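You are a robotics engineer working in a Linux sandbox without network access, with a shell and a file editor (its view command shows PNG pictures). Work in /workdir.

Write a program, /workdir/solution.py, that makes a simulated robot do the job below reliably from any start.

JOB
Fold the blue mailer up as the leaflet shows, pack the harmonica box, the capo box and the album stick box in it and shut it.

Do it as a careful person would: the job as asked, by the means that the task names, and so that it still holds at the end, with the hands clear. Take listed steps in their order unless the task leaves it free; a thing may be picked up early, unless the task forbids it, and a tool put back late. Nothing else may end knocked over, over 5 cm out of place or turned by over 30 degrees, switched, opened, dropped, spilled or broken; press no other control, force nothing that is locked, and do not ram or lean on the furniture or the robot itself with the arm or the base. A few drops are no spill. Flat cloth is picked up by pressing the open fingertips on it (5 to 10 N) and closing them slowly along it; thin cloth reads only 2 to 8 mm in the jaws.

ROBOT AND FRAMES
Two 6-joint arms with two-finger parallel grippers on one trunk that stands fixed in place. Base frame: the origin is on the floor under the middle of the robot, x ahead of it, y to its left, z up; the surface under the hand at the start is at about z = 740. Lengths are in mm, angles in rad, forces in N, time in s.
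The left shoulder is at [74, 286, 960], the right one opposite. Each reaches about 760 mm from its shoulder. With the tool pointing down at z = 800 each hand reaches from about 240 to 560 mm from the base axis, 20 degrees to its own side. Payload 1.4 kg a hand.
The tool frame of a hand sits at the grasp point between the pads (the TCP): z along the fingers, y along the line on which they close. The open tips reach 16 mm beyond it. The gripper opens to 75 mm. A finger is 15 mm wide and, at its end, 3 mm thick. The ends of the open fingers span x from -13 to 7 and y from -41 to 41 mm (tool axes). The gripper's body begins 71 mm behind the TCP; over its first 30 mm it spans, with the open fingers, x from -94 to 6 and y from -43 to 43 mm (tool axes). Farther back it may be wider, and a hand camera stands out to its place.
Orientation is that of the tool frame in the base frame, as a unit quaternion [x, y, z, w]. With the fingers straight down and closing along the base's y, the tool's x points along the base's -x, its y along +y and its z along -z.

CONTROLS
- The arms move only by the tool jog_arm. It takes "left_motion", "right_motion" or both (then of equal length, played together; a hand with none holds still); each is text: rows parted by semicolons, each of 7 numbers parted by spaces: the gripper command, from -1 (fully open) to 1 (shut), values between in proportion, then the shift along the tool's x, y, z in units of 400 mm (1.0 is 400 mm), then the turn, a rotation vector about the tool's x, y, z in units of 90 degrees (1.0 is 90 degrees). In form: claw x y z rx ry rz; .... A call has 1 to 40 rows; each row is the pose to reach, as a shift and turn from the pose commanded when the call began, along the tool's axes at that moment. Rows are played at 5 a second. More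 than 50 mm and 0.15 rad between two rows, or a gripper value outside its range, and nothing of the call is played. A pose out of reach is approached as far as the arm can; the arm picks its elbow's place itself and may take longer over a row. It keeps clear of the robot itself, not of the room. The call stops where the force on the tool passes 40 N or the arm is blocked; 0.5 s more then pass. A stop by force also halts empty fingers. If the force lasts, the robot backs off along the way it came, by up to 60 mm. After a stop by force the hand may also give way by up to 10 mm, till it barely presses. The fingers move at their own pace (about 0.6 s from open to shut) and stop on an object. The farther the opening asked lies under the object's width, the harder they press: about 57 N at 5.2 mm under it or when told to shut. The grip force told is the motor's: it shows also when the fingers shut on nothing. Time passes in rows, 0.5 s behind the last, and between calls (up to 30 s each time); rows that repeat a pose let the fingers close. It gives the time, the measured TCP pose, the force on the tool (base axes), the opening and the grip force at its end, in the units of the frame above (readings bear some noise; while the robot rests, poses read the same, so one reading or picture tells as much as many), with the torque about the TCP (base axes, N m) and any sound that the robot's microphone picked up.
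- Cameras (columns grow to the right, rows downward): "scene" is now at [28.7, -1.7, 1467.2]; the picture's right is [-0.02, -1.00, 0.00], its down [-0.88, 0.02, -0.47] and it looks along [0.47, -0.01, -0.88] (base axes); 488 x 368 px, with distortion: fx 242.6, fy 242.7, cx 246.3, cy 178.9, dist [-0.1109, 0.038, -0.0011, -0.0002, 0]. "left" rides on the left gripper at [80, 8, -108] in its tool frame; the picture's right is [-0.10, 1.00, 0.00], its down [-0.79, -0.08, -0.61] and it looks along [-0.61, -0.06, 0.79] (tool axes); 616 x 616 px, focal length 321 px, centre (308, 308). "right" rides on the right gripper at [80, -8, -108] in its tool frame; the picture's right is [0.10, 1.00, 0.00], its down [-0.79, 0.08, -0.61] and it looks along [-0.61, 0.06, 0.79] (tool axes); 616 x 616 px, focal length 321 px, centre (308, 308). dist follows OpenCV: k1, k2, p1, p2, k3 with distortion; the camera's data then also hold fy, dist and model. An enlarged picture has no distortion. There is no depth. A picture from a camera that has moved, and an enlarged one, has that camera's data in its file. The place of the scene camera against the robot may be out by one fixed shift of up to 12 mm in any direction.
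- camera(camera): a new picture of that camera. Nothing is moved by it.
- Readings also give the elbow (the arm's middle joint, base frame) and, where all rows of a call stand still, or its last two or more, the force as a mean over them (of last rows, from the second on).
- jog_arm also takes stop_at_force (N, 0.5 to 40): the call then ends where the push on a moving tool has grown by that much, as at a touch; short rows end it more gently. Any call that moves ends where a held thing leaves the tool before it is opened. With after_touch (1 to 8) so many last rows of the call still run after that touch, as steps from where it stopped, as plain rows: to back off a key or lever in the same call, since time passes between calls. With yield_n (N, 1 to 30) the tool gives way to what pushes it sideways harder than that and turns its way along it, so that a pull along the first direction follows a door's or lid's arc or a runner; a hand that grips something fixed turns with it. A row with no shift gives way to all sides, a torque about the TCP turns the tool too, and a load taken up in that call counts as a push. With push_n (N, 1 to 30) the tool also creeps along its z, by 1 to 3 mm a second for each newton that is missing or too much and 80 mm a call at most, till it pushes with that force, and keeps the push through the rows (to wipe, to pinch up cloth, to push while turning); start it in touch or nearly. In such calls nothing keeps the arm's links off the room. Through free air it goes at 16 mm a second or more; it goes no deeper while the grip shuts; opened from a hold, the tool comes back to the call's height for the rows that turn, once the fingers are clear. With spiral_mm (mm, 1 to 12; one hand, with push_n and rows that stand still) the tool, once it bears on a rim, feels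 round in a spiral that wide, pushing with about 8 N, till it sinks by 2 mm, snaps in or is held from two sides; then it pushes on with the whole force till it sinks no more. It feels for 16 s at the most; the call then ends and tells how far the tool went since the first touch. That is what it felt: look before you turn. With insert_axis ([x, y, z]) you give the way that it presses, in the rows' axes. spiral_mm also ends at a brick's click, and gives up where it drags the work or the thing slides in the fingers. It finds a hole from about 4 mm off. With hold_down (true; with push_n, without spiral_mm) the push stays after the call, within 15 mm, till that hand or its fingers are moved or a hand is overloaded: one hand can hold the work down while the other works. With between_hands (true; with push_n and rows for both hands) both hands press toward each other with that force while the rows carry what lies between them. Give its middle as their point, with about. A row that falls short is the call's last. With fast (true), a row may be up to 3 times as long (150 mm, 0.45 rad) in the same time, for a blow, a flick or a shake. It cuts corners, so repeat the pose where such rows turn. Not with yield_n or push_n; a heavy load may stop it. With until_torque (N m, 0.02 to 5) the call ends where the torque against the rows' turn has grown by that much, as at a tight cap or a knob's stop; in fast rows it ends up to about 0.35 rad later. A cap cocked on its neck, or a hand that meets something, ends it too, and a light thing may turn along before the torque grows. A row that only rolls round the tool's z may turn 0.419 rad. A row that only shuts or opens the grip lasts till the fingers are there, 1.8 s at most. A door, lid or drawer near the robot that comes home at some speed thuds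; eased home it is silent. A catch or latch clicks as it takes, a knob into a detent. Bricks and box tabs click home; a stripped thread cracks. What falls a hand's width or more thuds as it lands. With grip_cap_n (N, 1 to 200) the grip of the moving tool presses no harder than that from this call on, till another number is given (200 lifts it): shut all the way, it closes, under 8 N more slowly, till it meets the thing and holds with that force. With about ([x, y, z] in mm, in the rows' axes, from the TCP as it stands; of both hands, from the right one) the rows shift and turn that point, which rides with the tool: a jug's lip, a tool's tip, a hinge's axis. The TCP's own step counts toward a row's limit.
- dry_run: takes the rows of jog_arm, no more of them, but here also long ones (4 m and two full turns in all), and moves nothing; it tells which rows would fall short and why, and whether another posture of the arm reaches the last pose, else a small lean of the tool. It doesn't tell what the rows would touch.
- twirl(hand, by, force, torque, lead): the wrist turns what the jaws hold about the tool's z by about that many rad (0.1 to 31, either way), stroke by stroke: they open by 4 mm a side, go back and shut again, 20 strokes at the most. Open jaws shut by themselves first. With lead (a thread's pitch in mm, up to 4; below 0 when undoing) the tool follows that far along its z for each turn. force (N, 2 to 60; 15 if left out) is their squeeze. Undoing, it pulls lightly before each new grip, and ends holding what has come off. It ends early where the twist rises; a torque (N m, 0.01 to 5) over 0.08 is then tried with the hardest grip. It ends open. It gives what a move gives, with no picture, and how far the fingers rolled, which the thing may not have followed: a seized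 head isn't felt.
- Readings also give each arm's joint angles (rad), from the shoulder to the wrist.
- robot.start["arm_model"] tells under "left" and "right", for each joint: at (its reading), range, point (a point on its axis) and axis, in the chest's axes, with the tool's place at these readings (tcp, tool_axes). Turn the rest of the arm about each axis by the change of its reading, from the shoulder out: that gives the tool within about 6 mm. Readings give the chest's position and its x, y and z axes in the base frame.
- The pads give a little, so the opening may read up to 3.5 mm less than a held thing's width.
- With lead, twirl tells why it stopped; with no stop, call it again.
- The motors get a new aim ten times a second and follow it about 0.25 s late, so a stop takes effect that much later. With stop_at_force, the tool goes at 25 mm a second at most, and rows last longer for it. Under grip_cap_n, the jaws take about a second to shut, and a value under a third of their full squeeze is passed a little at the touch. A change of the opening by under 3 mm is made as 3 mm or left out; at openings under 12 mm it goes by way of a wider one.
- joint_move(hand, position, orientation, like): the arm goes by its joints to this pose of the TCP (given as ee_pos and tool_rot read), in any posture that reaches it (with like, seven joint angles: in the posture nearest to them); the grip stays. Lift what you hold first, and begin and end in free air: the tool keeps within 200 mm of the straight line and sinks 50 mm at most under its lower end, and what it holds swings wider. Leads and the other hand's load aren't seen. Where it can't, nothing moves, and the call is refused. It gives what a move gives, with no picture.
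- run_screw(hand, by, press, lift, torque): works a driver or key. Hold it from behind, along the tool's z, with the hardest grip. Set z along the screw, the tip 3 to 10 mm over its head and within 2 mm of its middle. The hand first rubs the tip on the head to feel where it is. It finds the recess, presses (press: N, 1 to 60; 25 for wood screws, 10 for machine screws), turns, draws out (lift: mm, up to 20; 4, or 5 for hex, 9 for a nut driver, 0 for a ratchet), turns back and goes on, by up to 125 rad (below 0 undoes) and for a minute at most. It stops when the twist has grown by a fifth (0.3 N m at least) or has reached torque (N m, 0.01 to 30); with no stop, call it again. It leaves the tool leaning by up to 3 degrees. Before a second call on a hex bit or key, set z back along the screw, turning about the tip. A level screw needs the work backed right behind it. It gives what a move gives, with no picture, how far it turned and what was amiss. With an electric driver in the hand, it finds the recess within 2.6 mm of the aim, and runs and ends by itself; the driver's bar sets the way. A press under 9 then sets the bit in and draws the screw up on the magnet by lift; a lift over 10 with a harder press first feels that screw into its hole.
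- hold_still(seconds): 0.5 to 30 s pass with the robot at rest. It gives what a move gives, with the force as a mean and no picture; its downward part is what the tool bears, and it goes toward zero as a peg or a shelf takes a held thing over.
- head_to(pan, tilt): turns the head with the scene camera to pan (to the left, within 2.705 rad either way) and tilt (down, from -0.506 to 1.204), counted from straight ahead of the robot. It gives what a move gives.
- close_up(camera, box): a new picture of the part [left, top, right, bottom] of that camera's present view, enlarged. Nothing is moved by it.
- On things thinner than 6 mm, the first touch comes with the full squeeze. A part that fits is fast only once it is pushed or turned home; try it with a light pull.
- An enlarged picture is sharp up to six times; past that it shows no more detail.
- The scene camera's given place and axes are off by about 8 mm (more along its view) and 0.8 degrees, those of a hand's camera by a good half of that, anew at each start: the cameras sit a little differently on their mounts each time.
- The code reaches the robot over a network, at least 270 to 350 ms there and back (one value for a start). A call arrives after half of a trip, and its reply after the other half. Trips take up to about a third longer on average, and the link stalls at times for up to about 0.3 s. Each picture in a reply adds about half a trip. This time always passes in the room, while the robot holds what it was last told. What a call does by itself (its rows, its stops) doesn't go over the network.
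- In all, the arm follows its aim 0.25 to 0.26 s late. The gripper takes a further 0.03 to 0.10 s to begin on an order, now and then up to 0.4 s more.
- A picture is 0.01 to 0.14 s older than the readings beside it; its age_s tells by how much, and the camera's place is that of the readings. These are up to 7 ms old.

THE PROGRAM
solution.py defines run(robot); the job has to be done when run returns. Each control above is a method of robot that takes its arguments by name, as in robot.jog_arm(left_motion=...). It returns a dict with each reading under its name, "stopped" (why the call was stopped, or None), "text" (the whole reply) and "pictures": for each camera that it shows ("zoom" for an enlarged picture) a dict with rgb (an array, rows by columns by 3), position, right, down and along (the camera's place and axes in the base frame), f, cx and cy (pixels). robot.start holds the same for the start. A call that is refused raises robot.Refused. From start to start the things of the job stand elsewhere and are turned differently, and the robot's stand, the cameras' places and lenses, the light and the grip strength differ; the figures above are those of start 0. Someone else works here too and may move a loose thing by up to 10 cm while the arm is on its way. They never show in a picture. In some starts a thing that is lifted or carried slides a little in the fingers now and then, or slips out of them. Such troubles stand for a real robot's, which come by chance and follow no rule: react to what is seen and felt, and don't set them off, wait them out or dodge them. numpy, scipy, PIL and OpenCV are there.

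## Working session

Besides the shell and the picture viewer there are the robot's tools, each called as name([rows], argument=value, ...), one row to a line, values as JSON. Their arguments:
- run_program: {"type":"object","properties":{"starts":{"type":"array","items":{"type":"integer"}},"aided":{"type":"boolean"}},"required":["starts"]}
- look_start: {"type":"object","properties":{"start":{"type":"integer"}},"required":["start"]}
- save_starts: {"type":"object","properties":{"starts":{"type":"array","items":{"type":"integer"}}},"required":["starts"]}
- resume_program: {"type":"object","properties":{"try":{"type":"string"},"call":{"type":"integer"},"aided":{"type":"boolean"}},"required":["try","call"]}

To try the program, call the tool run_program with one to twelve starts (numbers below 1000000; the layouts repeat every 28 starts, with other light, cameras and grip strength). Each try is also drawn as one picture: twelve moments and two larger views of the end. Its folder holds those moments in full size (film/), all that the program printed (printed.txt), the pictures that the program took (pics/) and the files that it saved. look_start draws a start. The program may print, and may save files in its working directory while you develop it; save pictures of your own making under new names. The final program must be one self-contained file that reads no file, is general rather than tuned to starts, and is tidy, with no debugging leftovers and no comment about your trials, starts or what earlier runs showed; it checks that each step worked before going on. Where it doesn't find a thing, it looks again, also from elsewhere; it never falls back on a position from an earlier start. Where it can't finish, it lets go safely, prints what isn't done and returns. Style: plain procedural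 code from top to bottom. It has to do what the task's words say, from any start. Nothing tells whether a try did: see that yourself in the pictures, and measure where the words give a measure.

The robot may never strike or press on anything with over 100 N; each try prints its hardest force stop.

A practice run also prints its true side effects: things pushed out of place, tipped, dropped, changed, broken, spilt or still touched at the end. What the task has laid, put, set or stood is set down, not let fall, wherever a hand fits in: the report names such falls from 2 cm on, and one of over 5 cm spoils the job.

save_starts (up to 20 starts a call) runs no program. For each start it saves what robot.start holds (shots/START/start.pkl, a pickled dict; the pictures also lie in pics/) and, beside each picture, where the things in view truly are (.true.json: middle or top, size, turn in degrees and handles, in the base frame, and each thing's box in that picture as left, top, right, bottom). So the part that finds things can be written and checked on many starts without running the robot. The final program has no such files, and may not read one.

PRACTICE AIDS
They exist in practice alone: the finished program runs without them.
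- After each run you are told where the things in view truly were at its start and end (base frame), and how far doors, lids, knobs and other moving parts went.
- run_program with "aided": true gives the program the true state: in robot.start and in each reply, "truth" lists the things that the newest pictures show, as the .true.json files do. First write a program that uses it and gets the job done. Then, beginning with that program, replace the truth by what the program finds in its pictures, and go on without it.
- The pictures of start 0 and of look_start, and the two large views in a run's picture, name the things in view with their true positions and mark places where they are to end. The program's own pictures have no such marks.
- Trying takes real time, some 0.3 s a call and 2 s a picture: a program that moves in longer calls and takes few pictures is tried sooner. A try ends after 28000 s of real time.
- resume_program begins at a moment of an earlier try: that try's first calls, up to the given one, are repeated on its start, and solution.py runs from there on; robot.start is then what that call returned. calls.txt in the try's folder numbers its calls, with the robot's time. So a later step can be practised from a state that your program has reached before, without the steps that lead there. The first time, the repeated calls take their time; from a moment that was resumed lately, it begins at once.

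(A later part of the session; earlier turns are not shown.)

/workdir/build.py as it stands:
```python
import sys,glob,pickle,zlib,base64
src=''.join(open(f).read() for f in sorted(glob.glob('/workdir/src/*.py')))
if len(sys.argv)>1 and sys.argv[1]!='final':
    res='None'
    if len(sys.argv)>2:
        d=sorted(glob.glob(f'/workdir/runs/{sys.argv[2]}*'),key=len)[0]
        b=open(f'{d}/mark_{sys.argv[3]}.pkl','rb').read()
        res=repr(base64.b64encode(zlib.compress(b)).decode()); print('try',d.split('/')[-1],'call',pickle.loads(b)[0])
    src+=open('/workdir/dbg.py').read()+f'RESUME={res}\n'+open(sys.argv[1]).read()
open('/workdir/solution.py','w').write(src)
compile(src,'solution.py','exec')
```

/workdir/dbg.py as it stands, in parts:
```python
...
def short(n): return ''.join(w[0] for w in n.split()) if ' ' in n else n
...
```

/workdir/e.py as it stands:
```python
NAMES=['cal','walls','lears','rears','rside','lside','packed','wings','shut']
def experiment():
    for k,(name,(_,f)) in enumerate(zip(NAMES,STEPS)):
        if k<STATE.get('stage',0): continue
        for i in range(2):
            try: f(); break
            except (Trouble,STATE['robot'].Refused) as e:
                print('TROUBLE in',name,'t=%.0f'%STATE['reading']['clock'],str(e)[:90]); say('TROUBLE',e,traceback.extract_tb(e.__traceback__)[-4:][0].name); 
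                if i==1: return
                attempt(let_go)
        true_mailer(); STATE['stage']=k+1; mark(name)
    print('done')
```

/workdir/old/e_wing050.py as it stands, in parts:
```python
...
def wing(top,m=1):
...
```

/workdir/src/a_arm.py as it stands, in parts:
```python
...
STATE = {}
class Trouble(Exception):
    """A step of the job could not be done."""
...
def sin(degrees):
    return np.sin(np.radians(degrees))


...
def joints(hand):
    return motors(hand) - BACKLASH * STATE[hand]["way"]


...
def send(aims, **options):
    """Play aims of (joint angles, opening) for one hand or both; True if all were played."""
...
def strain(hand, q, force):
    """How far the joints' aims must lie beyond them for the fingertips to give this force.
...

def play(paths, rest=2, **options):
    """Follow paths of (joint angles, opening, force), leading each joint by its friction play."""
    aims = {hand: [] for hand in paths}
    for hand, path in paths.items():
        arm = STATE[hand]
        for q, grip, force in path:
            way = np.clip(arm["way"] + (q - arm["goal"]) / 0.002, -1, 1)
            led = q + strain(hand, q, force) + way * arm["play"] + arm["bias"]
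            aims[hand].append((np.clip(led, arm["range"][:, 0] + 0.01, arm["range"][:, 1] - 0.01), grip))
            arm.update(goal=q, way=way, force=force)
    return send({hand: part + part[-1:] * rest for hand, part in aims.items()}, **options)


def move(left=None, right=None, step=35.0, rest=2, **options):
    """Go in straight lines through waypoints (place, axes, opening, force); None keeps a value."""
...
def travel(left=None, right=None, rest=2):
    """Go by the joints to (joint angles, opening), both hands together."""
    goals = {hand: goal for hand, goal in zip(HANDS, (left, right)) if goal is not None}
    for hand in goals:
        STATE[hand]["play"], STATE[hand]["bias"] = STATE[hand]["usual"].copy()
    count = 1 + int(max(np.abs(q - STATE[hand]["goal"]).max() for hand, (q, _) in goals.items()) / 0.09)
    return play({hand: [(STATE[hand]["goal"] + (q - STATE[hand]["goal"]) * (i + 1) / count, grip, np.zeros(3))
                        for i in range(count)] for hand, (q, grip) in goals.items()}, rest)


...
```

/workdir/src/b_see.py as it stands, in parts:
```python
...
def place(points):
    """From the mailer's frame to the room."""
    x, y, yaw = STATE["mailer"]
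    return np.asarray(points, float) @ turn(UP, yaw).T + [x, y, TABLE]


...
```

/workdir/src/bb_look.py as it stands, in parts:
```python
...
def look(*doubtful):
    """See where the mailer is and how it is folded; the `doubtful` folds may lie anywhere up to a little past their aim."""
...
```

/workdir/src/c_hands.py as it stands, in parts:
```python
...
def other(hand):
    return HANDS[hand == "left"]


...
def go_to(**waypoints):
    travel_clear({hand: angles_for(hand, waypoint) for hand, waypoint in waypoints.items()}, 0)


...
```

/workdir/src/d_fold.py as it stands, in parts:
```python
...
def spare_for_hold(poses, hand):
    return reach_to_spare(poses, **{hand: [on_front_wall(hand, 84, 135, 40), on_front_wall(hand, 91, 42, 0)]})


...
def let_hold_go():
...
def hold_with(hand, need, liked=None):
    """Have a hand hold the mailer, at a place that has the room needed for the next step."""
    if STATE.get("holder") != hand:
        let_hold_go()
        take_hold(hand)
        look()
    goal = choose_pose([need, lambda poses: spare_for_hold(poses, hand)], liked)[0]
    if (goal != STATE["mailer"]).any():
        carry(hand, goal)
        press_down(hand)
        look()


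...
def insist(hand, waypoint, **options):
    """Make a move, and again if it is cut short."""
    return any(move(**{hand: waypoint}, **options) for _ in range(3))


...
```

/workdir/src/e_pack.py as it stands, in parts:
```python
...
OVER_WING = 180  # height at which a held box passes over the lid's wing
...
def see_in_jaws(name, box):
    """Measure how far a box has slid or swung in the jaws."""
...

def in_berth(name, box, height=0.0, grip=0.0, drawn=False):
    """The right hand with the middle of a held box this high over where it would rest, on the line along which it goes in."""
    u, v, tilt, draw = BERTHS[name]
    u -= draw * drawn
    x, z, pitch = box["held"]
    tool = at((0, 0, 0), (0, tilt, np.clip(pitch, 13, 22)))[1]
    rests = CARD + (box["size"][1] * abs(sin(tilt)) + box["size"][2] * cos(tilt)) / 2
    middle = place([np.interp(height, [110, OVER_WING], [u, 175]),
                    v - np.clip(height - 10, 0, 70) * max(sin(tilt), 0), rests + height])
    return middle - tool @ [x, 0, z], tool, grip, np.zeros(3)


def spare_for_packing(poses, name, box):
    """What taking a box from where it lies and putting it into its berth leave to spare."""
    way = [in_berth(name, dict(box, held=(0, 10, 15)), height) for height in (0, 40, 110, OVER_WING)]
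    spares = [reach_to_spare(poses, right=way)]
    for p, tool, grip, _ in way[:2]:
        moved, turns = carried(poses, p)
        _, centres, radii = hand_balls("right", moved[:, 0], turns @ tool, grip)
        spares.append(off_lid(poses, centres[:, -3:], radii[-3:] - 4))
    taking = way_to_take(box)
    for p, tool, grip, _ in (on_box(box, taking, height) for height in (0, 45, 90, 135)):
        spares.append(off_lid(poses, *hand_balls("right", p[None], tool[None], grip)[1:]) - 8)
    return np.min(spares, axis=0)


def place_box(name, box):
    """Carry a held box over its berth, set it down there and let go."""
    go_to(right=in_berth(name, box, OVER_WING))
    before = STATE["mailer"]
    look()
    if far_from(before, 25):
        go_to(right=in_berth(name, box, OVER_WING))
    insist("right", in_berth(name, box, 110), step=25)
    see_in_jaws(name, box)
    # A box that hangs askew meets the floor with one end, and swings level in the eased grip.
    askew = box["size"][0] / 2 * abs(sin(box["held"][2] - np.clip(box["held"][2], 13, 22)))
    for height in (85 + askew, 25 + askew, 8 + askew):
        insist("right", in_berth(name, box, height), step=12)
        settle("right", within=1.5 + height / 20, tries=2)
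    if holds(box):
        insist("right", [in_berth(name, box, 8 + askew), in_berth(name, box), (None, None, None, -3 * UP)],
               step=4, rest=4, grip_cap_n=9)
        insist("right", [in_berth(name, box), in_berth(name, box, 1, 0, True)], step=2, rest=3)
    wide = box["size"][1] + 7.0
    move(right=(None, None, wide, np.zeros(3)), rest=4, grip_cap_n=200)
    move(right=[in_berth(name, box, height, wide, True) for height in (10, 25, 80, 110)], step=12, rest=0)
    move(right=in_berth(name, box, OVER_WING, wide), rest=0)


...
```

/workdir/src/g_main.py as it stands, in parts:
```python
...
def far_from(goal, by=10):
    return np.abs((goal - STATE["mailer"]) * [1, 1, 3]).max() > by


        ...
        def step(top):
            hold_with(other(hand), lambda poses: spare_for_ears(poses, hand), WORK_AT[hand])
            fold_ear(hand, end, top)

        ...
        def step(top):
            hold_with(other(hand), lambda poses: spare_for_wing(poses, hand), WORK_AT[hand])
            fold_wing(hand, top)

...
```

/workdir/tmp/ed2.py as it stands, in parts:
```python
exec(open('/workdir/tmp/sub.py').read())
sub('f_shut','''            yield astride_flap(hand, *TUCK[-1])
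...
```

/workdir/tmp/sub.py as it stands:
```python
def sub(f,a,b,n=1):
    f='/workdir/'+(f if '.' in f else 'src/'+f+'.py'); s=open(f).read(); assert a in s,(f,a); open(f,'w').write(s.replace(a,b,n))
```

```bash
cd /workdir && cat tmp/sub.py && python3 - <<'E'
exec(open('/workdir/tmp/sub.py').read())
sub('a_arm','''def play(paths, rest=2, **options):
    """Follow paths of (joint angles, opening, force), leading each joint by its friction play."""
    aims = {hand: [] for hand in paths}
    for hand, path in paths.items():
        arm = STATE[hand]
        for q, grip, force in path:
            way = np.clip(arm["way"] + (q - arm["goal"]) / 0.002, -1, 1)
            led = q + strain(hand, q, force) + way * arm["play"] + arm["bias"]
            aims[hand].append((np.clip(led, arm["range"][:, 0] + 0.01, arm["range"][:, 1] - 0.01), grip))
            arm.update(goal=q, way=way, force=force)
    return send({hand: part + part[-1:] * rest for hand, part in aims.items()}, **options)
''','''def lead(hand, q, grip, force):
    """The next aim on a path: beyond the joint angles by each joint's friction play and by what the force needs."""
    arm = STATE[hand]
    arm.update(way=np.clip(arm["way"] + (q - arm["goal"]) / 0.002, -1, 1), goal=q, force=force)
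    led = q + strain(hand, q, force) + arm["way"] * arm["play"] + arm["bias"]
    return np.clip(led, arm["range"][:, 0] + 0.01, arm["range"][:, 1] - 0.01), grip


def play(paths, rest=2, **options):
    """Follow paths of (joint angles, opening, force); one that ends without force is taken up again if it is cut short."""
    for _ in range(3):
        if send({hand: [lead(hand, *point) for point in path + path[-1:] * rest] for hand, path in paths.items()}, **options):
            return True
        if any(path[-1][2].any() for path in paths.values()):
            break
        done = min(np.argmin([np.abs(point[0] - joints(hand)).max() for point in path]) for hand, path in paths.items())
        paths = {hand: path[done:] for hand, path in paths.items()}
    return False
''')
sub('a_arm','''    """Go by the joints to (joint angles, opening), both hands together."""''','''    """Go by the joints to (joint angles, opening), both hands together; open jaws close only on the second half of the way."""''')
sub('a_arm','''    return play({hand: [(STATE[hand]["goal"] + (q - STATE[hand]["goal"]) * (i + 1) / count, grip, np.zeros(3))
                        for i in range(count)] for hand, (q, grip) in goals.items()}, rest)''','''    return play({hand: [(STATE[hand]["goal"] + (q - STATE[hand]["goal"]) * share,
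                         grip if share > 0.5 else max(grip, STATE[hand]["grip"]), np.zeros(3))
                        for share in np.arange(1, count + 1) / count] for hand, (q, grip) in goals.items()}, rest)''')
sub('d_fold','''    """Have a hand hold the mailer, at a place that has the room needed for the next step."""
    if STATE.get("holder") != hand:
        let_hold_go()''','''    """Have a hand hold the mailer, at a place that has the room needed for the next step.

    Where the hand can't get at it, the other one brings it over first.
    """
    if STATE.get("holder") != hand:
        own, others = (spare_for_hold(STATE["mailer"][None], either)[0] for either in (hand, other(hand)))
        if own < min(others, 0):
            hold_with(other(hand), lambda poses: spare_for_hold(poses, hand))
        let_hold_go()''')
sub('e_pack','''def in_berth(name, box, height=0.0, grip=0.0, drawn=False):
    """The right hand with the middle of a held box this high over where it would rest, on the line along which it goes in."""''','''def in_berth(name, box, height=0.0, grip=0.0, drawn=False):
    """The right hand with the middle of a held box this high over where it would rest, on the line along which it goes in.

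    From 115 mm up that line keeps well in front of the lid and leads out past its right wing.
    """''')
sub('e_pack','''    middle = place([np.interp(height, [110, OVER_WING], [u, 175]),
                    v - np.clip(height - 10, 0, 70) * max(sin(tilt), 0), rests + height])''','''    clear = np.clip(height - 10, 0, 70) * sin(tilt) if tilt > 0 else np.interp(height, [110, 115], [0, 30])
    middle = place([np.interp(height, [115, OVER_WING], [u, 175]), v - clear, rests + height])''')
sub('e_pack','''for height in (0, 40, 110, OVER_WING)]''','''for height in (0, 40, 115, OVER_WING)]''')
sub('e_pack','''    go_to(right=in_berth(name, box, OVER_WING))
    before = STATE["mailer"]
    look()
    if far_from(before, 25):
        go_to(right=in_berth(name, box, OVER_WING))
    insist("right", in_berth(name, box, 110), step=25)
    see_in_jaws(name, box)
''','''    go_to(right=in_berth(name, box, OVER_WING))
    before = STATE["mailer"]
    look()
    if far_from(before, 25):
        go_to(right=in_berth(name, box, OVER_WING))
    move(right=[in_berth(name, box, height) for height in (115, 110)], step=25)
    before = STATE["mailer"]
    look()
    if far_from(before, 15):
        raise Trouble(f"the mailer moved away under the {name} box")
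    STATE["mailer"] = before
    see_in_jaws(name, box)
''')
sub('e_pack','''for height in (10, 25, 80, 110)], step=12, rest=0)''','''for height in (10, 25, 80, 110, 115)], step=12, rest=0)''')
E
sed -n 1,175p src/f_shut.py
```

```text
def sub(f,a,b,n=1):
    f='/workdir/'+(f if '.' in f else 'src/'+f+'.py'); s=open(f).read(); assert a in s,(f,a); open(f,'w').write(s.replace(a,b,n))


# ---------------------------------------------------------------- wings, flap and lid

HALF_SHUT = 48  # lid angle up to which the flap can still be led behind the front wall
TUCKED = 70  # lid angle from which a lid that stays has its flap inside


def on_wing(hand, angle, radius=52, newtons=0.0):
    """The shut fingertips on the outside of a wing of the lid."""
    side, name = SIDE_OF[hand], hand + " wing"
    lean = -90, -np.interp(angle, [90, 155], [55, 45]), np.interp(angle, [0, 90, 155], [18, 32, 50])
    u, v, z = folded(name, [side * (92 + radius), 192, -4], {**STATE["folds"], name: angle})
    return at((side * u, v, z), lean, force=newtons * np.array([-sin(angle), -cos(angle), 0]), mirror=side)


def before_wing(angle, radius=48, newtons=0.0):
    """The left hand's shut fingertips on the inside of the left wing."""
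    spot = folded("left wing", [-92 - radius, 198, 5], {**STATE["folds"], "left wing": angle})
    return at(spot, (-90, 55, 42), force=(0, newtons, 0))


def flatten_wing(top):
    """Push the left wing back level with the lid, out of the way of the side that rises past it."""
    start = fold("left wing")
    go_to(left=before_wing(start + 5, 125))
    move(left=[before_wing(start + 20, 95), before_wing(start + 22)])
    follow(2, left=[before_wing(angle, 48, 1) for angle in (start, (start + top) / 2, top, top)])
    call("hold_still", seconds=4)
    move(left=[before_wing(18), before_wing(18, 125)], step=20)
    park("left")
    STATE["folds"]["left wing"] = 2


def spare_for_wing(poses, hand):
    return reach_to_spare(poses, **{hand: [raised(on_wing(hand, 10, 110), 30),
                                           *(on_wing(hand, angle) for angle in (-22, 90, 155))]})


def fold_wing(hand, top):
    start = fold(hand + " wing")
    press_down(other(hand), 18)
    go_to(**{hand: raised(on_wing(hand, min(start + 10, 30), 110), 30)})
    move(**{hand: [on_wing(hand, min(start - 15, 30), 95), on_wing(hand, start - 22, 54)]})
    settle(hand, within=2)
    angles = np.r_[np.arange(start + 5, top - 6, 16), top, top]
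    follow(4, **{hand: [on_wing(hand, angle, 52, np.clip((angle - start) / 10, 0, 2.4)) for angle in angles]})
    call("hold_still", seconds=6)
    move(**{hand: [*(on_wing(hand, *stage) for stage in ((120, 52, 1), (95,), (70,), (55, 60))),
                   at((190, 0, 170), (-90, -50, 20), mirror=SIDE_OF[hand])]})
    park(hand)
    press_down(other(hand))
    STATE["folds"][hand + " wing"] = 90


def on_flap(angle, grip, u=64, radius=32, newtons=0.0, lid=0.0):
    """The right hand's jaws round the flap, from its side."""
    folds = {**STATE["folds"], "flap": angle, "lid": lid}
    return at(folded("flap", [u, 245.5 + radius, 0], folds), (0, fold("back") - 90 + lid + angle, 68), grip, force=-newtons * UP)


def spare_for_flap(poses):
    return reach_to_spare(poses, right=[on_flap(0, 40, 135, 45), on_flap(0, 40), on_flap(55, 0),
                                        on_flap(112, 0), on_flap(60, 25, 140, 55)])


def fold_flap(top):
    """Grip the flap, fold it far over while bearing down on the lid and let it spring back."""
    start, lid, rest = fold("flap"), fold("lid"), 0.66 * top - 12
    go_to(right=on_flap(start, 40, 135, 45, 0, lid))
    settle("right", within=2)
    move(right=on_flap(start, 40, lid=lid), step=20)
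    settle("right", within=2)
    if pinch("right", 200):
        for angle in np.linspace(start, top, 6):
            insist("right", on_flap(angle, 0, newtons=4, lid=-min(angle - start, 40) / 10), rest=1)
        call("hold_still", seconds=6)
        move(right=[on_flap(angle, 0, newtons=2) for angle in np.linspace(top - 10, rest, 4)])
        start, lid = rest, 0
    move(right=on_flap(start, 25, lid=lid), rest=3)
    move(right=on_flap(start, 25, 140, 55, 0, lid), step=15)
    park("right")
    STATE["folds"].update(flap=start, lid=lid)


# The way in which the flap is tucked in: lid angle, flap angle, the hand's tilt, its opening and its push.
TUCK = ((8, 80, 5, 50, 1.5), (16, 88, 5, 50, 2.5), (24, 96, 5, 47, 3), (32, 103, 5, 47, 3.5), (40, 109, 8, 49, 3.5),
        (46, 112, 12, 49, 3.5), (52, 112, 16, 49, 3.5), (58, 111, 20, 50, 3.5), (63, 108, 22, 54, 3.5), (67, 106, 24, 54, 3.5),
        (70, 104, 25, 54, 3.5))


def astride_flap(hand, lid, flap, tilt, grip, newtons=0.0):
    """One fingertip on the flap and the other behind the lid, pushing toward the lid's hinge."""
    spot = folded("flap", [0, 287.5, -2.5], {**STATE["folds"], "lid": lid, "flap": flap})
    return at(spot, (0, tilt, 25), grip, 1, newtons * np.array([0, 0.8 * sin(lid), -cos(0.8 * lid)]), SIDE_OF[hand])


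def on_lid(hand, lid, tilt=0, grip=72, newtons=3.0):
    spot = folded("lid", [0, 203, -2.5], {**STATE["folds"], "lid": lid})
    return at(spot, (0, tilt, 25), grip, -1, newtons * np.array([0, -cos(lid), -sin(lid)]), SIDE_OF[hand])


def spare_for_lid(poses, hand):
    return reach_to_spare(poses, **{hand: [raised(astride_flap(hand, 0, 60, 5, 50), 40),
                                           astride_flap(hand, *TUCK[-1]), on_lid(hand, 93)]})


def tucking(hand):
    """The waypoints that tuck the flap in; the fingertip stays on the flap till the lid is really far enough down."""
    yield astride_flap(hand, fold("lid") + 2, fold("flap") + 4, 5, 50, 0.5)
    yield from (astride_flap(hand, max(lid, fold("lid") - 6), *rest) for lid, *rest in TUCK if rest[0] > fold("flap") + 6)
    for _ in range(4):
        if lack(hand)[2] < -2.5:
            yield astride_flap(hand, *TUCK[-1])


def tuck_flap(hand):
    """Bend the flap on while the lid goes down, so that it enters behind the front wall; True if the lid got that far."""
    first = astride_flap(hand, fold("lid"), fold("flap"), 5, 50)
    go_to(**{hand: raised(first, 40)})
    move(**{hand: raised(first, 10)})
    settle(hand, within=1.5)
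    if not follow(9, **{hand: tucking(hand)}) or lack(hand)[2] < -6.5:
        move(**{hand: [astride_flap(hand, lid, flap - 15, tilt, 66) for lid, flap, tilt, _, _ in TUCK[6::-2]]}, step=15)
        return False
    move(**{hand: [on_lid(hand, 70, 20, 60, 5), on_lid(hand, 71, 13, 66, 5), on_lid(hand, 73, 5, 72, 4)]}, step=4)
    STATE["folds"]["lid"] = 74
    return True


def shut_lid(hand):
    """Bring the lid down and press it home."""
    if fold("lid") > TUCKED:
        go_to(**{hand: raised(on_lid(hand, fold("lid") - 6), 50)})
    if fold("lid") > TUCKED or tuck_flap(hand):
        follow(6, **{hand: [on_lid(hand, angle) for angle in (74, 80, 85, 90, 92, 94) if angle > fold("lid") - 8]})
        call("hold_still", seconds=8)
        move(**{hand: on_lid(hand, 80, newtons=0)}, step=3)
    rise(hand, height=TABLE + 280 - aim(hand)[0][2])
    park(hand)


def beside_box(hand):
    return at((190, 10, 120), (-90, -55, 10), mirror=SIDE_OF[hand])


def see_lid():
    """Look at the mailer from a side, where a lid that stands ajar shows, and note the lid's angle."""
    for lid, flap in ((91, 88), (50, 62), (15, 60)):
        STATE["folds"].update(lid=lid, flap=flap)
        if attempt(look) is None:
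            break
    else:
        raise Trouble("the mailer is not seen")
    hand = max(HANDS, key=lambda hand: reach_to_spare(STATE["mailer"][None], **{hand: [beside_box(hand)]})[0])
    go_to(**{hand: beside_box(hand)})
    settle(hand, within=4)
    view, start = hand_view(hand), STATE["mailer"]
    blue = blueness(view["rgb"])
    card = np.median(blue[hull_mask(view, place(CUBE * [170, 90, 50] + 40 * UP))])
    evidence = np.where(blue > card - 0.2, 1, -1) * clear_of_arms(view)

    def cover(guess):
        x, y, lid = guess
        STATE["mailer"] = start + (x, y, 0)
        STATE["folds"].update(lid=lid, flap=88 if lid > 60 else 60)
        return (paint(view) * evidence).sum() + 20 * lid

    cover(max(((x, y, lid) for x in (-4, 0, 4) for y in (-4, 0, 4) for lid in range(91, 0, -4)), key=cover))
    park(hand)
```

```bash
cd /workdir && cat >> dbg.py <<'E'

_lift=lift_back_wall
def lift_back_wall(top):
    STATE['verbose']=('bw','l','llw','fw')
    try: _lift(top)
    finally: STATE['verbose']=None
E
python3 build.py e.py && awk 'length>130' src/*.py
```

```text
(no output)
```

run_program(starts=[115,117,137,151], aided=true)

```text
start 115: the program ran to its end; ended at 1218 s after 548 calls; force stops 0; side effects: band mailer front is still touched; picture: runs/075_start115/film.png
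truly, at the start (base frame, mm): blue mailer middle [303.0, 217.0, 741.0], turned -84.0 degrees; harmonica box middle [395.0, -142.0, 756.0], turned -33.0 degrees; blue mailer inside top [307.0, 218.0, 743.0], turned -84.0 degrees; capo box middle [356.0, -202.0, 756.0], turned -33.0 degrees; album stick box middle [317.0, -262.0, 756.0], turned -33.0 degrees; order board middle [356.0, -202.0, 744.0], turned -33.0 degrees; blue mailer right outer wall middle [319.0, 78.0, 741.0], turned to -0.0 degrees (shut 90.0, open 0.0); blue mailer right inner wall middle [328.0, 0.0, 741.0], turned to 0.0 degrees (shut 90.0, open 0.0); blue mailer right wall top middle [324.0, 39.0, 741.0], turned to 0.0 degrees (shut 90.0, open 0.0); blue mailer right front ear middle [224.0, 81.0, 741.0], turned to -0.0 degrees (shut 90.0, open 0.0); blue mailer right back ear middle [411.0, 102.0, 741.0], turned to 0.0 degrees (shut 90.0, open 0.0); blue mailer front wall middle [209.0, 207.0, 741.0], turned to 0.0 degrees (shut 90.0, open 0.0); blue mailer back wall middle [398.0, 228.0, 741.0], turned to -0.0 degrees (shut 90.0, open 0.0); blue mailer right lid wing middle [505.0, 120.0, 741.0], turned to 0.0 degrees (shut 90.0, open 0.0); blue mailer lid middle [492.0, 239.0, 741.0], turned to -0.0 degrees (shut 90.0, open 0.0); blue mailer left outer wall middle [287.0, 357.0, 741.0], turned to -0.0 degrees (shut 90.0, open 0.0)
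truly, at the end (base frame, mm): blue mailer middle [439.0, 158.0, 741.0], turned -96.0 degrees; harmonica box middle [395.0, -142.0, 756.0], turned -33.0 degrees; blue mailer inside top [443.0, 157.0, 743.0], turned -96.0 degrees; capo box middle [356.0, -202.0, 756.0], turned -33.0 degrees; blue mailer front wall middle [379.0, 164.0, 778.0], turned to 88.5 degrees (shut 90.0, open 0.0); blue mailer right front ear middle [363.0, 39.0, 777.0], turned to -6.6 degrees (shut 90.0, open 0.0); blue mailer right outer wall middle [425.0, 19.0, 742.0], turned to 0.2 degrees (shut 90.0, open 0.0); blue mailer right wall top middle [420.0, -21.0, 742.0], turned to 0.9 degrees (shut 90.0, open 0.0); blue mailer back wall middle [534.0, 148.0, 747.0], turned to 8.7 degrees (shut 90.0, open 0.0); blue mailer right inner wall middle [417.0, -57.0, 756.0], turned to 21.6 degrees (shut 90.0, open 0.0); blue mailer right back ear middle [519.0, 22.0, 747.0], turned to 0.0 degrees (shut 90.0, open 0.0); blue mailer left front ear middle [401.0, 287.0, 777.0], turned to 19.9 degrees (shut 90.0, open 0.0); blue mailer left outer wall middle [453.0, 297.0, 742.0], turned to 0.0 degrees (shut 90.0, open 0.0); blue mailer lid middle [593.0, 142.0, 805.0], turned to 56.6 degrees (shut 90.0, open 0.0); blue mailer right lid wing middle [581.0, 23.0, 804.0], turned to -0.7 degrees (shut 90.0, open 0.0); blue mailer left back ear middle [545.0, 274.0, 747.0], turned to -0.1 degrees (shut 90.0, open 0.0)
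truly, parts that move: blue mailer right outer wall turns from 90 (shut) to 0 (open) degrees: -0 at the start, -0 to 3.8 on the way, 0.2 at the end; blue mailer right inner wall turns from 90 (shut) to 0 (open) degrees: 0 at the start, 0 to 48.7 on the way, 21.6 at the end; blue mailer right wall top turns from 90 (shut) to 0 (open) degrees: 0 at the start, -2.2 to 5 on the way, 0.9 at the end; blue mailer right front ear turns from 90 (shut) to 0 (open) degrees: -0 at the start, -18.2 to 1 on the way, -6.6 at the end; blue mailer right back ear turns from 90 (shut) to 0 (open) degrees: 0 at the start, -14.3 to 0.1 on the way, 0 at the end; blue mailer front wall turns from 90 (shut) to 0 (open) degrees: 0 at the start, 0 to 143.2 on the way, 88.5 at the end; blue mailer back wall turns from 90 (shut) to 0 (open) degrees: -0 at the start, -0 to 142.9 on the way, 8.7 at the end; blue mailer right lid wing turns from 90 (shut) to 0 (open) degrees: 0 at the start, -0.8 to 0.1 on the way, -0.7 at the end
TROUBLE in walls t=518 a place is out of the right hand's reach
TROUBLE in lears t=1049 the left back ear fold does not stay
TROUBLE in lears t=1217 the left back ear fold does not stay

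start 117: the program ran to its end; ended at 969 s after 428 calls; force stops 0; side effects: none; picture: runs/075_start117/film.png
truly, at the start (base frame, mm): blue mailer middle [313.0, 104.0, 741.0], turned -122.0 degrees; harmonica box middle [246.0, -402.0, 756.0], turned 124.0 degrees; blue mailer inside top [316.0, 102.0, 743.0], turned -122.0 degrees; capo box middle [306.0, -362.0, 756.0], turned 124.0 degrees; album stick box middle [366.0, -322.0, 756.0], turned 124.0 degrees; blue mailer right outer wall middle [239.0, -15.0, 741.0], turned to -0.0 degrees (shut 90.0, open 0.0); blue mailer right wall top middle [218.0, -49.0, 741.0], turned to 0.0 degrees (shut 90.0, open 0.0); blue mailer right back ear middle [326.0, -53.0, 741.0], turned to 0.0 degrees (shut 90.0, open 0.0); blue mailer right inner wall middle [197.0, -83.0, 741.0], turned to 0.0 degrees (shut 90.0, open 0.0); blue mailer right front ear middle [166.0, 46.0, 741.0], turned to -0.0 degrees (shut 90.0, open 0.0); blue mailer back wall middle [394.0, 53.0, 741.0], turned to -0.0 degrees (shut 90.0, open 0.0); blue mailer right lid wing middle [411.0, -97.0, 741.0], turned to 0.0 degrees (shut 90.0, open 0.0); blue mailer front wall middle [232.0, 154.0, 741.0], turned to 0.0 degrees (shut 90.0, open 0.0); order board middle [306.0, -362.0, 744.0], turned 124.0 degrees; blue mailer lid middle [474.0, 4.0, 741.0], turned to -0.0 degrees (shut 90.0, open 0.0); blue mailer left back ear middle [459.0, 162.0, 741.0], turned to 0.0 degrees (shut 90.0, open 0.0)
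truly, at the end (base frame, mm): blue mailer middle [324.0, 243.0, 748.0], turned -64.0 degrees; harmonica box middle [246.0, -402.0, 756.0], turned 124.0 degrees; blue mailer inside top [327.0, 245.0, 749.0], turned -64.0 degrees; capo box middle [306.0, -362.0, 756.0], turned 124.0 degrees; album stick box middle [366.0, -322.0, 756.0], turned 124.0 degrees; blue mailer left inner wall middle [231.0, 440.0, 758.0], turned to 17.3 degrees (shut 90.0, open 0.0); blue mailer left wall top middle [246.0, 405.0, 748.0], turned to -0.8 degrees (shut 90.0, open 0.0); blue mailer left outer wall middle [263.0, 369.0, 748.0], turned to 0.1 degrees (shut 90.0, open 0.0); blue mailer left back ear middle [354.0, 398.0, 742.0], turned to 0.1 degrees (shut 90.0, open 0.0); order board middle [306.0, -362.0, 744.0], turned 124.0 degrees; blue mailer left front ear middle [189.0, 319.0, 774.0], turned to -0.0 degrees (shut 90.0, open 0.0); blue mailer left lid wing middle [445.0, 427.0, 758.0], turned to 36.9 degrees (shut 90.0, open 0.0); purple mini plug middle [442.0, 557.0, 754.0], turned 90.0 degrees; red mini plug middle [442.0, 589.0, 754.0], turned 90.0 degrees; green mini plug middle [442.0, 621.0, 754.0], turned 90.0 degrees; blue mailer back wall middle [410.0, 284.0, 742.0], turned to 6.7 degrees (shut 90.0, open 0.0)
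truly, parts that move: blue mailer right outer wall turns from 90 (shut) to 0 (open) degrees: -0 at the start, -0.7 to 0.2 on the way, -0 at the end; blue mailer right wall top turns from 90 (shut) to 0 (open) degrees: 0 at the start, -3.3 to 0.9 on the way, 0.7 at the end; blue mailer right back ear turns from 90 (shut) to 0 (open) degrees: 0 at the start, 0 to 0 on the way, 0 at the end; blue mailer right inner wall turns from 90 (shut) to 0 (open) degrees: 0 at the start, 0 to 48.6 on the way, 17.1 at the end; blue mailer right front ear turns from 90 (shut) to 0 (open) degrees: -0 at the start, -0 to -0 on the way, -0 at the end; blue mailer back wall turns from 90 (shut) to 0 (open) degrees: -0 at the start, -0.1 to 43.9 on the way, 6.7 at the end; blue mailer right lid wing turns from 90 (shut) to 0 (open) degrees: 0 at the start, 0 to 0 on the way, 0 at the end; blue mailer front wall turns from 90 (shut) to 0 (open) degrees: 0 at the start, 0 to 59 on the way, 25.1 at the end
TROUBLE in walls t=700 the back fold does not stay
TROUBLE in walls t=969 the back fold does not stay

start 137: the program ran to its end; ended at 1413 s after 601 calls; force stops 6, the hardest at 46 N; side effects: none; picture: runs/075_start137/film.png
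truly, at the start (base frame, mm): blue mailer middle [311.0, 284.0, 741.0], turned -73.0 degrees; harmonica box middle [272.0, -109.0, 756.0], turned 64.0 degrees; blue mailer inside top [315.0, 285.0, 743.0], turned -73.0 degrees; capo box middle [336.0, -141.0, 756.0], turned 64.0 degrees; album stick box middle [401.0, -172.0, 756.0], turned 64.0 degrees; order board middle [336.0, -141.0, 744.0], turned 64.0 degrees; blue mailer right inner wall middle [374.0, 74.0, 741.0], turned to 0.0 degrees (shut 90.0, open 0.0); blue mailer front wall middle [220.0, 257.0, 741.0], turned to 0.0 degrees (shut 90.0, open 0.0); blue mailer right wall top middle [363.0, 112.0, 741.0], turned to 0.0 degrees (shut 90.0, open 0.0); blue mailer back wall middle [403.0, 311.0, 741.0], turned to -0.0 degrees (shut 90.0, open 0.0); blue mailer right outer wall middle [351.0, 150.0, 741.0], turned to -0.0 degrees (shut 90.0, open 0.0); blue mailer right front ear middle [257.0, 136.0, 741.0], turned to -0.0 degrees (shut 90.0, open 0.0); blue mailer right back ear middle [438.0, 190.0, 741.0], turned to 0.0 degrees (shut 90.0, open 0.0); blue mailer left outer wall middle [271.0, 418.0, 741.0], turned to -0.0 degrees (shut 90.0, open 0.0); blue mailer left front ear middle [185.0, 378.0, 741.0], turned to -0.0 degrees (shut 90.0, open 0.0); blue mailer left back ear middle [365.0, 432.0, 741.0], turned to 0.0 degrees (shut 90.0, open 0.0)
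truly, at the end (base frame, mm): blue mailer middle [465.0, 175.0, 741.0], turned -72.0 degrees; harmonica box middle [272.0, -109.0, 756.0], turned 64.0 degrees; blue mailer inside top [469.0, 176.0, 743.0], turned -72.0 degrees; capo box middle [336.0, -141.0, 756.0], turned 64.0 degrees; album stick box middle [401.0, -172.0, 756.0], turned 64.0 degrees; blue mailer left inner wall middle [397.0, 380.0, 755.0], turned to 21.7 degrees (shut 90.0, open 0.0); blue mailer left lid wing middle [508.0, 312.0, 870.0], turned to 25.2 degrees (shut 90.0, open 0.0); blue mailer left wall top middle [409.0, 346.0, 742.0], turned to 0.9 degrees (shut 90.0, open 0.0); blue mailer left front ear middle [338.0, 266.0, 753.0], turned to -0.0 degrees (shut 90.0, open 0.0); blue mailer left outer wall middle [421.0, 308.0, 742.0], turned to 0.0 degrees (shut 90.0, open 0.0); blue mailer left back ear middle [495.0, 318.0, 774.0], turned to -11.0 degrees (shut 90.0, open 0.0); purple mini plug middle [442.0, 757.0, 754.0], turned 90.0 degrees; blue mailer tuck flap middle [579.0, 213.0, 954.0], turned to 0.0 degrees (shut 90.0, open 0.0); order board middle [336.0, -141.0, 744.0], turned 64.0 degrees; blue mailer lid middle [556.0, 205.0, 867.0], turned to 0.2 degrees (shut 90.0, open 0.0); red mini plug middle [442.0, 789.0, 754.0], turned 90.0 degrees
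truly, parts that move: blue mailer right inner wall turns from 90 (shut) to 0 (open) degrees: 0 at the start, 0 to 48.1 on the way, 19.8 at the end; blue mailer front wall turns from 90 (shut) to 0 (open) degrees: 0 at the start, 0 to 43.7 on the way, 18.4 at the end; blue mailer right wall top turns from 90 (shut) to 0 (open) degrees: 0 at the start, -0.7 to 5.5 on the way, 0.1 at the end; blue mailer back wall turns from 90 (shut) to 0 (open) degrees: -0 at the start, -0 to 146.5 on the way, 73.8 at the end; blue mailer right outer wall turns from 90 (shut) to 0 (open) degrees: -0 at the start, -0 to 3.7 on the way, 0 at the end; blue mailer right front ear turns from 90 (shut) to 0 (open) degrees: -0 at the start, -0 to 1.1 on the way, 0.8 at the end; blue mailer right back ear turns from 90 (shut) to 0 (open) degrees: 0 at the start, -24.5 to 0 on the way, -11.1 at the end; blue mailer left outer wall turns from 90 (shut) to 0 (open) degrees: -0 at the start, -0.1 to 3.4 on the way, 0 at the end
TROUBLE in walls t=1076 the front fold does not stay
TROUBLE in walls t=1411 the front fold does not stay

start 151: the program ran to its end; ended at 1889 s after 879 calls; force stops 0; side effects: none; picture: runs/075_start151/film.png
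truly, at the start (base frame, mm): blue mailer middle [360.0, 163.0, 741.0], turned -58.0 degrees; harmonica box middle [441.0, -131.0, 756.0], turned -17.0 degrees; blue mailer inside top [363.0, 165.0, 743.0], turned -58.0 degrees; capo box middle [420.0, -200.0, 756.0], turned -17.0 degrees; album stick box middle [399.0, -269.0, 756.0], turned -17.0 degrees; blue mailer front wall middle [280.0, 112.0, 741.0], turned to 0.0 degrees (shut 90.0, open 0.0); blue mailer right front ear middle [348.0, 6.0, 741.0], turned to -0.0 degrees (shut 90.0, open 0.0); blue mailer left front ear middle [213.0, 219.0, 741.0], turned to -0.0 degrees (shut 90.0, open 0.0); order board middle [420.0, -200.0, 744.0], turned -17.0 degrees; blue mailer right outer wall middle [435.0, 45.0, 741.0], turned to -0.0 degrees (shut 90.0, open 0.0); blue mailer back wall middle [441.0, 215.0, 741.0], turned to -0.0 degrees (shut 90.0, open 0.0); blue mailer left outer wall middle [285.0, 281.0, 741.0], turned to -0.0 degrees (shut 90.0, open 0.0); blue mailer right wall top middle [456.0, 11.0, 741.0], turned to 0.0 degrees (shut 90.0, open 0.0); blue mailer right back ear middle [507.0, 107.0, 741.0], turned to 0.0 degrees (shut 90.0, open 0.0); blue mailer left wall top middle [263.0, 315.0, 741.0], turned to 0.0 degrees (shut 90.0, open 0.0); blue mailer left back ear middle [371.0, 320.0, 741.0], turned to 0.0 degrees (shut 90.0, open 0.0)
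truly, at the end (base frame, mm): blue mailer middle [431.0, 239.0, 741.0], turned -89.0 degrees; harmonica box middle [467.0, 241.0, 751.0], turned 91.0 degrees; blue mailer inside top [435.0, 239.0, 743.0], turned -89.0 degrees; capo box middle [415.0, 280.0, 751.0], turned 91.0 degrees; album stick box middle [420.0, 198.0, 751.0], turned 91.0 degrees; blue mailer left wall top middle [430.0, 339.0, 815.0], turned to 89.7 degrees (shut 90.0, open 0.0); blue mailer left front ear middle [397.0, 338.0, 777.0], turned to 89.5 degrees (shut 90.0, open 0.0); blue mailer left outer wall middle [430.0, 342.0, 778.0], turned to 89.6 degrees (shut 90.0, open 0.0); blue mailer left lid wing middle [431.0, 330.0, 785.0], turned to 92.1 degrees (shut 90.0, open 0.0); blue mailer left inner wall middle [430.0, 335.0, 779.0], turned to 89.8 degrees (shut 90.0, open 0.0); blue mailer front wall middle [372.0, 238.0, 778.0], turned to 89.3 degrees (shut 90.0, open 0.0); blue mailer lid middle [432.0, 239.0, 812.0], turned to 91.3 degrees (shut 90.0, open 0.0); blue mailer tuck flap middle [375.0, 238.0, 777.0], turned to 88.4 degrees (shut 90.0, open 0.0); purple mini plug middle [492.0, 707.0, 754.0], turned 90.0 degrees; blue mailer back wall middle [490.0, 240.0, 778.0], turned to 91.0 degrees (shut 90.0, open 0.0); red mini plug middle [492.0, 739.0, 754.0], turned 90.0 degrees
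truly, parts that move: blue mailer front wall turns from 90 (shut) to 0 (open) degrees: 0 at the start, 0 to 138.8 on the way, 89.3 at the end; blue mailer right front ear turns from 90 (shut) to 0 (open) degrees: -0 at the start, -7.7 to 148.5 on the way, 89.5 at the end; blue mailer left front ear turns from 90 (shut) to 0 (open) degrees: -0 at the start, -7.7 to 148.5 on the way, 89.5 at the end; blue mailer right outer wall turns from 90 (shut) to 0 (open) degrees: -0 at the start, -0 to 90.3 on the way, 89.6 at the end; blue mailer back wall turns from 90 (shut) to 0 (open) degrees: -0 at the start, -0 to 146.3 on the way, 91 at the end; blue mailer left outer wall turns from 90 (shut) to 0 (open) degrees: -0 at the start, -0 to 90.4 on the way, 89.6 at the end; blue mailer right wall top turns from 90 (shut) to 0 (open) degrees: 0 at the start, -1.8 to 90.8 on the way, 89.1 at the end; blue mailer right back ear turns from 90 (shut) to 0 (open) degrees: 0 at the start, -23.6 to 142 on the way, 89.5 at the end
done
```

```bash
cd /workdir; grep -v STOP runs/075_start117/out.txt | cut -c1-190 | awk '/== lift_back_wall/{n++} n<2' | tail -62
```

```text
[48] MARK cal
[49] look q=0.0 (316,76,-32) err [-0.1  0.  -0. ] lid=-0-0
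[49] == loosen left inner 1.0 t=126
[62]   end loosen  0.3  liw=16
[63] look q=0.0 (316,77,-32) err [0.3 0.3 0.1] lid=0-0 li=16+0
[63] == loosen left wing 1.0 t=165
[78]   end loosen  0.3  liw=16
[79] look q=0.0 (317,78,-32) err [-0.1 -0.1  0.3] lid=0-0 li=16+1 lw=16+2
[79] == slide_flat [330.  80. -60.] t=209
[99]   end slide_flat    liw=17 llw=16 | off [-16  -6 -15] tilt 0
[101] look q=7.3 (326,87,24) err [ 8.7 -4.   9.6] lid=0-3 li=17+10 lw=16+31
[102] look q=0.3 (316,91,15) err [-0.7  0.4 -0.1] lid=0+0 li=17-3 lw=16-0
[102] == loosen right inner 1.0 t=252
[118]   end loosen  0.3  liw=17 llw=16 | off [ 5 -3  1] tilt 0
[119] look q=0.0 (315,86,16) err [-0.1  0.4 -0.2] lid=0+1 li=17+0 lw=16+1 ri=16-6
[119] == slide_flat [330.  80. -60.] t=300
[132]   end slide_flat    llw=16 riw=16 | off [ 0  2 -2] tilt 0
[134] look q=0.0 (331,82,27) err [-0.7  0.8 -0.4] lid=0+1 li=17-0 lw=16+0 ri=16-4
[134] == loosen front 1.0 t=330
[149]   end loosen  0.3  liw=17 llw=16
[150] look q=0.0 (330,81,27) err [-1.   1.  -0.5] front=14-6 lid=0+1 li=17+1 lw=16+1 ri=16-2
[150] == loosen front 0.3 t=373
[166]   end loosen  -0.4  liw=17 llw=16
[167] look q=0.0 (329,80,27) err [-1.4  0.9  0.2] front=26-5 lid=0+1 li=17+1 lw=16+1 ri=16-2
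[167] == slide_flat [320. 215. -60.] t=417
[185]   end slide_flat    fw=25 llw=16 riw=17 | off [10 -4  2] tilt 0
[187] look q=0.0 (321,205,31) err [-0.3  1.1 -0.6] front=25-5 lid=0+1 li=17+1 lw=16+2 ri=17-4
[187] == lift_back_wall 92 t=455
[190]     r tip [36 -8 14] lack [-1  8  9] ff [0. 0. 0.] op 0 bw=-0 fw=25 llw=16
[191]     r tip [40  0 18] lack [-5  0  5] ff [0. 0. 0.] op 0 bw=-0 fw=25 llw=16
[192]     r tip [37  4 26] lack [-2 -4 -4] ff [0. 0. 0.] op 0 bw=-0 fw=25 llw=16
[193]     r tip [35  2 25] lack [ 0 -2 -2] ff [0. 0. 0.] op 0 bw=-0 fw=25 llw=16
[194]     r tip [36  1  9] lack [-1 -1  1] ff [0. 0. 0.] op 0 bw=-0 fw=25 llw=16
[195]     r tip [34  3 12] lack [ 1 -3 -1] ff [0. 0. 0.] op 0 bw=-0 fw=25 llw=16
[196]     r tip [35 -4  8] lack [0 4 3] ff [0. 0. 0.] op 0 bw=-0 fw=25 llw=16
[197]     r tip [34 -4  8] lack [1 4 3] ff [0. 0. 0.] op 0 bw=-0 fw=25 llw=16
[199]     l tip [-170  201   33] lack [ 3 -2  0] ff [0. 0. 0.] op 40 bw=0 fw=25 llw=16
[200]     l tip [-167  197   33] lack [0 2 1] ff [0. 0. 0.] op 40 bw=0 fw=25 llw=16
[201]     l tip [-168  200   33] lack [ 1 -1  0] ff [0. 0. 0.] op 40 bw=0 fw=25 llw=16
[205]     l tip [-104  192   39] lack [-1  3  0] ff [ 0.5 -0.1  0.4] op 40 bw=3 fw=25 l=0 llw=31
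[206]     l tip [-98 189  57] lack [ 2 -1  3] ff [0.4 0.1 0.8] op 40 bw=8 fw=25 l=4 llw=35 | off [ 3  2 -1] tilt 0
[207]     l tip [-92 182  77] lack [ 4 -4  1] ff [ 0.8 -0.3  1.5] op 40 bw=14 fw=25 l=6 llw=43 | off [ 4  4 -2] tilt 0
[208]     l tip [-88 168  96] lack [ 1 -3 -1] ff [ 1.4 -1.   1.8] op 40 bw=23 fw=25 l=8 llw=47 | off [ 4  4 -2] tilt 0
[209]     l tip [-89 151 110] lack [ 1 -1  0] ff [ 1.2 -1.7  1.7] op 40 bw=32 fw=25 l=8 llw=49 | off [ 3  3 -2] tilt 0
[210]     l tip [-86 132 124] lack [-1  0 -2] ff [ 1.6 -1.9  1.4] op 40 bw=42 fw=25 l=8 llw=54 | off [ 4  4 -2] tilt 0
[211]     l tip [-86 107 121] lack [-2  6 11] ff [ 1.2 -2.2  0.9] op 40 bw=44 fw=25 l=7 llw=70 | off [ 5  3 -2] tilt 0
[214] look q=0.0 (326,205,28) err [-0.4  1.7 -0.4] front=25-5 back=10-0 lid=7-7 li=17-0 lw=25+3 ri=17-4
[214] before rise r tip [31.8  0.   1.7] err [-0.4  2.4 -1.1] F [ 1 -1  7] op 0  | bw=10 fw=25 llw=25
[216]   end lift_back_wall    bw=10 liw=17 llw=25 | off [2 0 0] tilt 8
[217] look q=0.0 (328,205,29) err [ 0.9  1.9 -0. ] front=25+8 back=10-10 lid=7-6 li=17+5 lw=25+3 ri=17+1
[218] look q=0.0 (328,205,29) err [0.7 1.9 0. ] front=25+9 lid=7-6 li=17+5 lw=25+5 ri=17+1
[218] == slide_flat [320. 215. -60.] t=518
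[230]   end slide_flat    bw=5 llw=25 riw=17 | off [6 0 0] tilt 4
[232] look q=0.0 (322,211,29) err [-0.3  0.6 -0.4] front=25+3 lid=-0+1 li=17+4 lw=25+2 ri=17-1
```

```bash
cd /workdir && grep -v STOP runs/075_start137/out.txt | cut -c1-190 | grep -v ' lack ' | awk '/== lift_back_wall/{n++} n>=1' | head -60
```

```text
[198] == lift_back_wall 92 t=485
[202]   >> stopped in row 3 (right hand): the arm was blocked; the commanded pose is now the measured one
[205]   >> stopped in row 3 (right hand): the arm was blocked; the commanded pose is now the measured one
[220] look q=0.1 (323,263,24) err [-0.8 -1.   0.6] front=15-2 back=24+1 lid=6-6 li=17-0 lw=22+4 ri=17-2
[231] before rise r tip [30.9  0.   2.8] err [-0.1  3.5  0. ] F [ 1 -1  7] op 0  | bw=47 fw=15 liw=17 llw=26 riw=17 | off [ 4  6 -3] tilt 0
[233]   end lift_back_wall    bw=47 fw=15 liw=17 llw=26 | off [ 4  6 -3] tilt 0
[234] look q=0.0 (330,263,22) err [0.3 1.1 0. ] front=15-6 back=47-3 lid=1+3 li=17-2 lw=26-10 ri=17-7
[234] == carry_by_side [380. 170. -60.] t=567
[242] == carry right [380. 170. -60.] t=589
[247]   end carry    bw=46 fw=15 liw=17 llw=26 riw=32 | off [-14 -16  -2] tilt 0
[248]   >> stopped in row 4 (right hand): the arm was blocked (hand on something outside); the commanded pose is now the measured one
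[250]   >> stopped in row 5 (right hand): the arm was blocked (hand on something outside); the commanded pose is now the measured one
[251]   >> stopped in row 4 (right hand): the arm was blocked (hand on something outside); the commanded pose is now the measured one
[252]   >> stopped in row 4 (right hand): the arm was blocked (hand on something outside); the commanded pose is now the measured one
[253]   end carry_by_side   MISS 2 bw=46 liw=17 llw=26 | off [-14 -15  -2] tilt 0
[254] look q=0.0 (362,176,28) err [2.  1.1 0.8] front=15-8 back=46-3 lid=0+3 li=17-5 lw=26-2 ri=21-7
[254] == carry_by_side [380. 170. -60.] t=610
[265] == carry right [380. 170. -60.] t=634
[270]   end carry    bw=44 fw=15 llw=26 riw=33 rwt=5 | off [ -5 -16  -2] tilt 0
[272]   >> stopped in row 3 (right hand): the force on the tool passed its limit at 46 N (the readings are from after the stop); the commanded pose is now the measured one
[273]   >> stopped in row 4 (right hand): the arm was blocked (hand on something outside); the commanded pose is now the measured one
[274]   >> stopped in row 4 (right hand): the arm was blocked (hand on something outside); the commanded pose is now the measured one
[275]   end carry_by_side   MISS 2 bw=44 liw=17 llw=26 | off [ -6 -17  -3] tilt 0
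[276] look q=0.0 (364,167,27) err [2.2 0.6 0.4] front=15-8 back=44-3 lid=0+3 li=17-6 lw=26-1 ri=22-6
[276] == carry_by_side [380. 185. -60.] t=653
[287] == carry right [380. 185. -60.] t=678
[292]   end carry    bw=44 fw=15 liw=17 llw=26 riw=32 | off [-14 -22  -5] tilt 0
[293]   >> stopped in row 4 (right hand): the arm was blocked (hand on something outside); the commanded pose is now the measured one
[295]   >> stopped in row 4 (right hand): the arm was blocked (hand on something outside); the commanded pose is now the measured one
[296]   >> stopped in row 4 (right hand): the force on the tool passed its limit at 40 N (the readings are from after the stop); the commanded pose is now the measured one
[297]   >> stopped in row 4 (right hand): the force on the tool passed its limit at 40 N (the readings are from after the stop); the commanded pose is now the measured one
[298]   end carry_by_side   MISS 3 bw=44 liw=17 llw=26 | off [-13 -20  -4] tilt 0
[299] look q=0.0 (359,187,27) err [2.9 0.6 1. ] front=15-9 back=44-3 lid=0+4 li=17-4 lw=26-1 ri=21-7
[299] == raise_back_wall 150 t=699
[327]   end raise_back_wall    bw=86 lbe=-9 liw=17 llw=26 | off [-2 -5  0] tilt 0
[328] look q=0.1 (354,187,27) err [-0.2  0.   0.3] front=15-4 back=86-3 lid=2+4 li=17-2 lw=26+1 ri=21-3
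[328] == carry_by_side [430. 170. -80.] t=766
[337] == carry right [430. 170. -80.] t=788
[341]   end carry    bw=84 fw=15 rbe=-9 riw=32 rwt=5 | off [ 2 -5  1] tilt 0
[344]   end carry_by_side    lbe=-9 liw=17 llw=26 | off [ 2 -3  2] tilt 0
[345] look q=0.1 (427,168,12) err [-0.3  0.8  0.3] front=15-2 back=84-4 lid=1+4 li=17-1 lw=26+1 ri=22-3
[345] == raise_front_wall 140 t=803
[356]   >> stopped in row 3 (right hand): the force on the tool passed its limit at 40 N (the readings are from after the stop); the commanded pose is now the measured one
[359]   >> stopped in row 3 (right hand): the arm was blocked; the commanded pose is now the measured one
[363]   >> stopped in row 3 (right hand): the arm was blocked (hand on something outside); the commanded pose is now the measured one
[366]   >> stopped in row 5 (right hand): the force on the tool passed its limit at 42 N (the readings are from after the stop); the commanded pose is now the measured one
[370]   end raise_front_wall    lbe=-9 liw=17 llw=26 | off [-4 35 12] tilt 0
[371] look q=5.4 (438,175,17) err [-21.9  -3.4  -6.9] front=18+21 back=74-3 lid=0-8 li=17-11 lw=26+3 ri=21-4
[372] look q=0.0 (460,179,24) err [0.4 0.3 0.3] front=18-4 back=74-5 lid=0+4 li=17-3 lw=26+2 ri=21-6
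[372] == carry_by_side [430. 170. -85.] t=871
[381] == carry left [430. 170. -85.] t=892
[386]   end carry    bw=74 fw=18 lbe=-9 liw=33 llw=26 lwt=4 | off [2 6 1] tilt 0
[389]   end carry_by_side    fw=18 lbe=-9 liw=22 llw=26 | off [2 6 1] tilt 0
[390] look q=0.0 (436,170,6) err [-0.   0.8  0.8] front=18-3 back=74-4 lid=0+3 li=22+1 lw=26+1 ri=21-4
[390] == raise_front_wall 147 t=907
[407]   >> stopped in row 3 (right hand): the arm was blocked; the commanded pose is now the measured one
[411]   >> stopped in row 3 (right hand): the arm was blocked (hand on something outside); the commanded pose is now the measured one
[416]   end raise_front_wall    lbe=-9 liw=22 llw=25 | off [-6 40 14] tilt 0
[417] look q=8.4 (447,178,11) err [-28.4  -3.1  -9.6] front=18+27 back=74-4 lid=0-10 li=22-16 lw=25+2 ri=20-1
[418] look q=0.0 (475,181,21) err [0.2 0.4 0.5] front=18-3 back=74-5 lid=0+5 li=22-3 lw=25+1 ri=20-6
```

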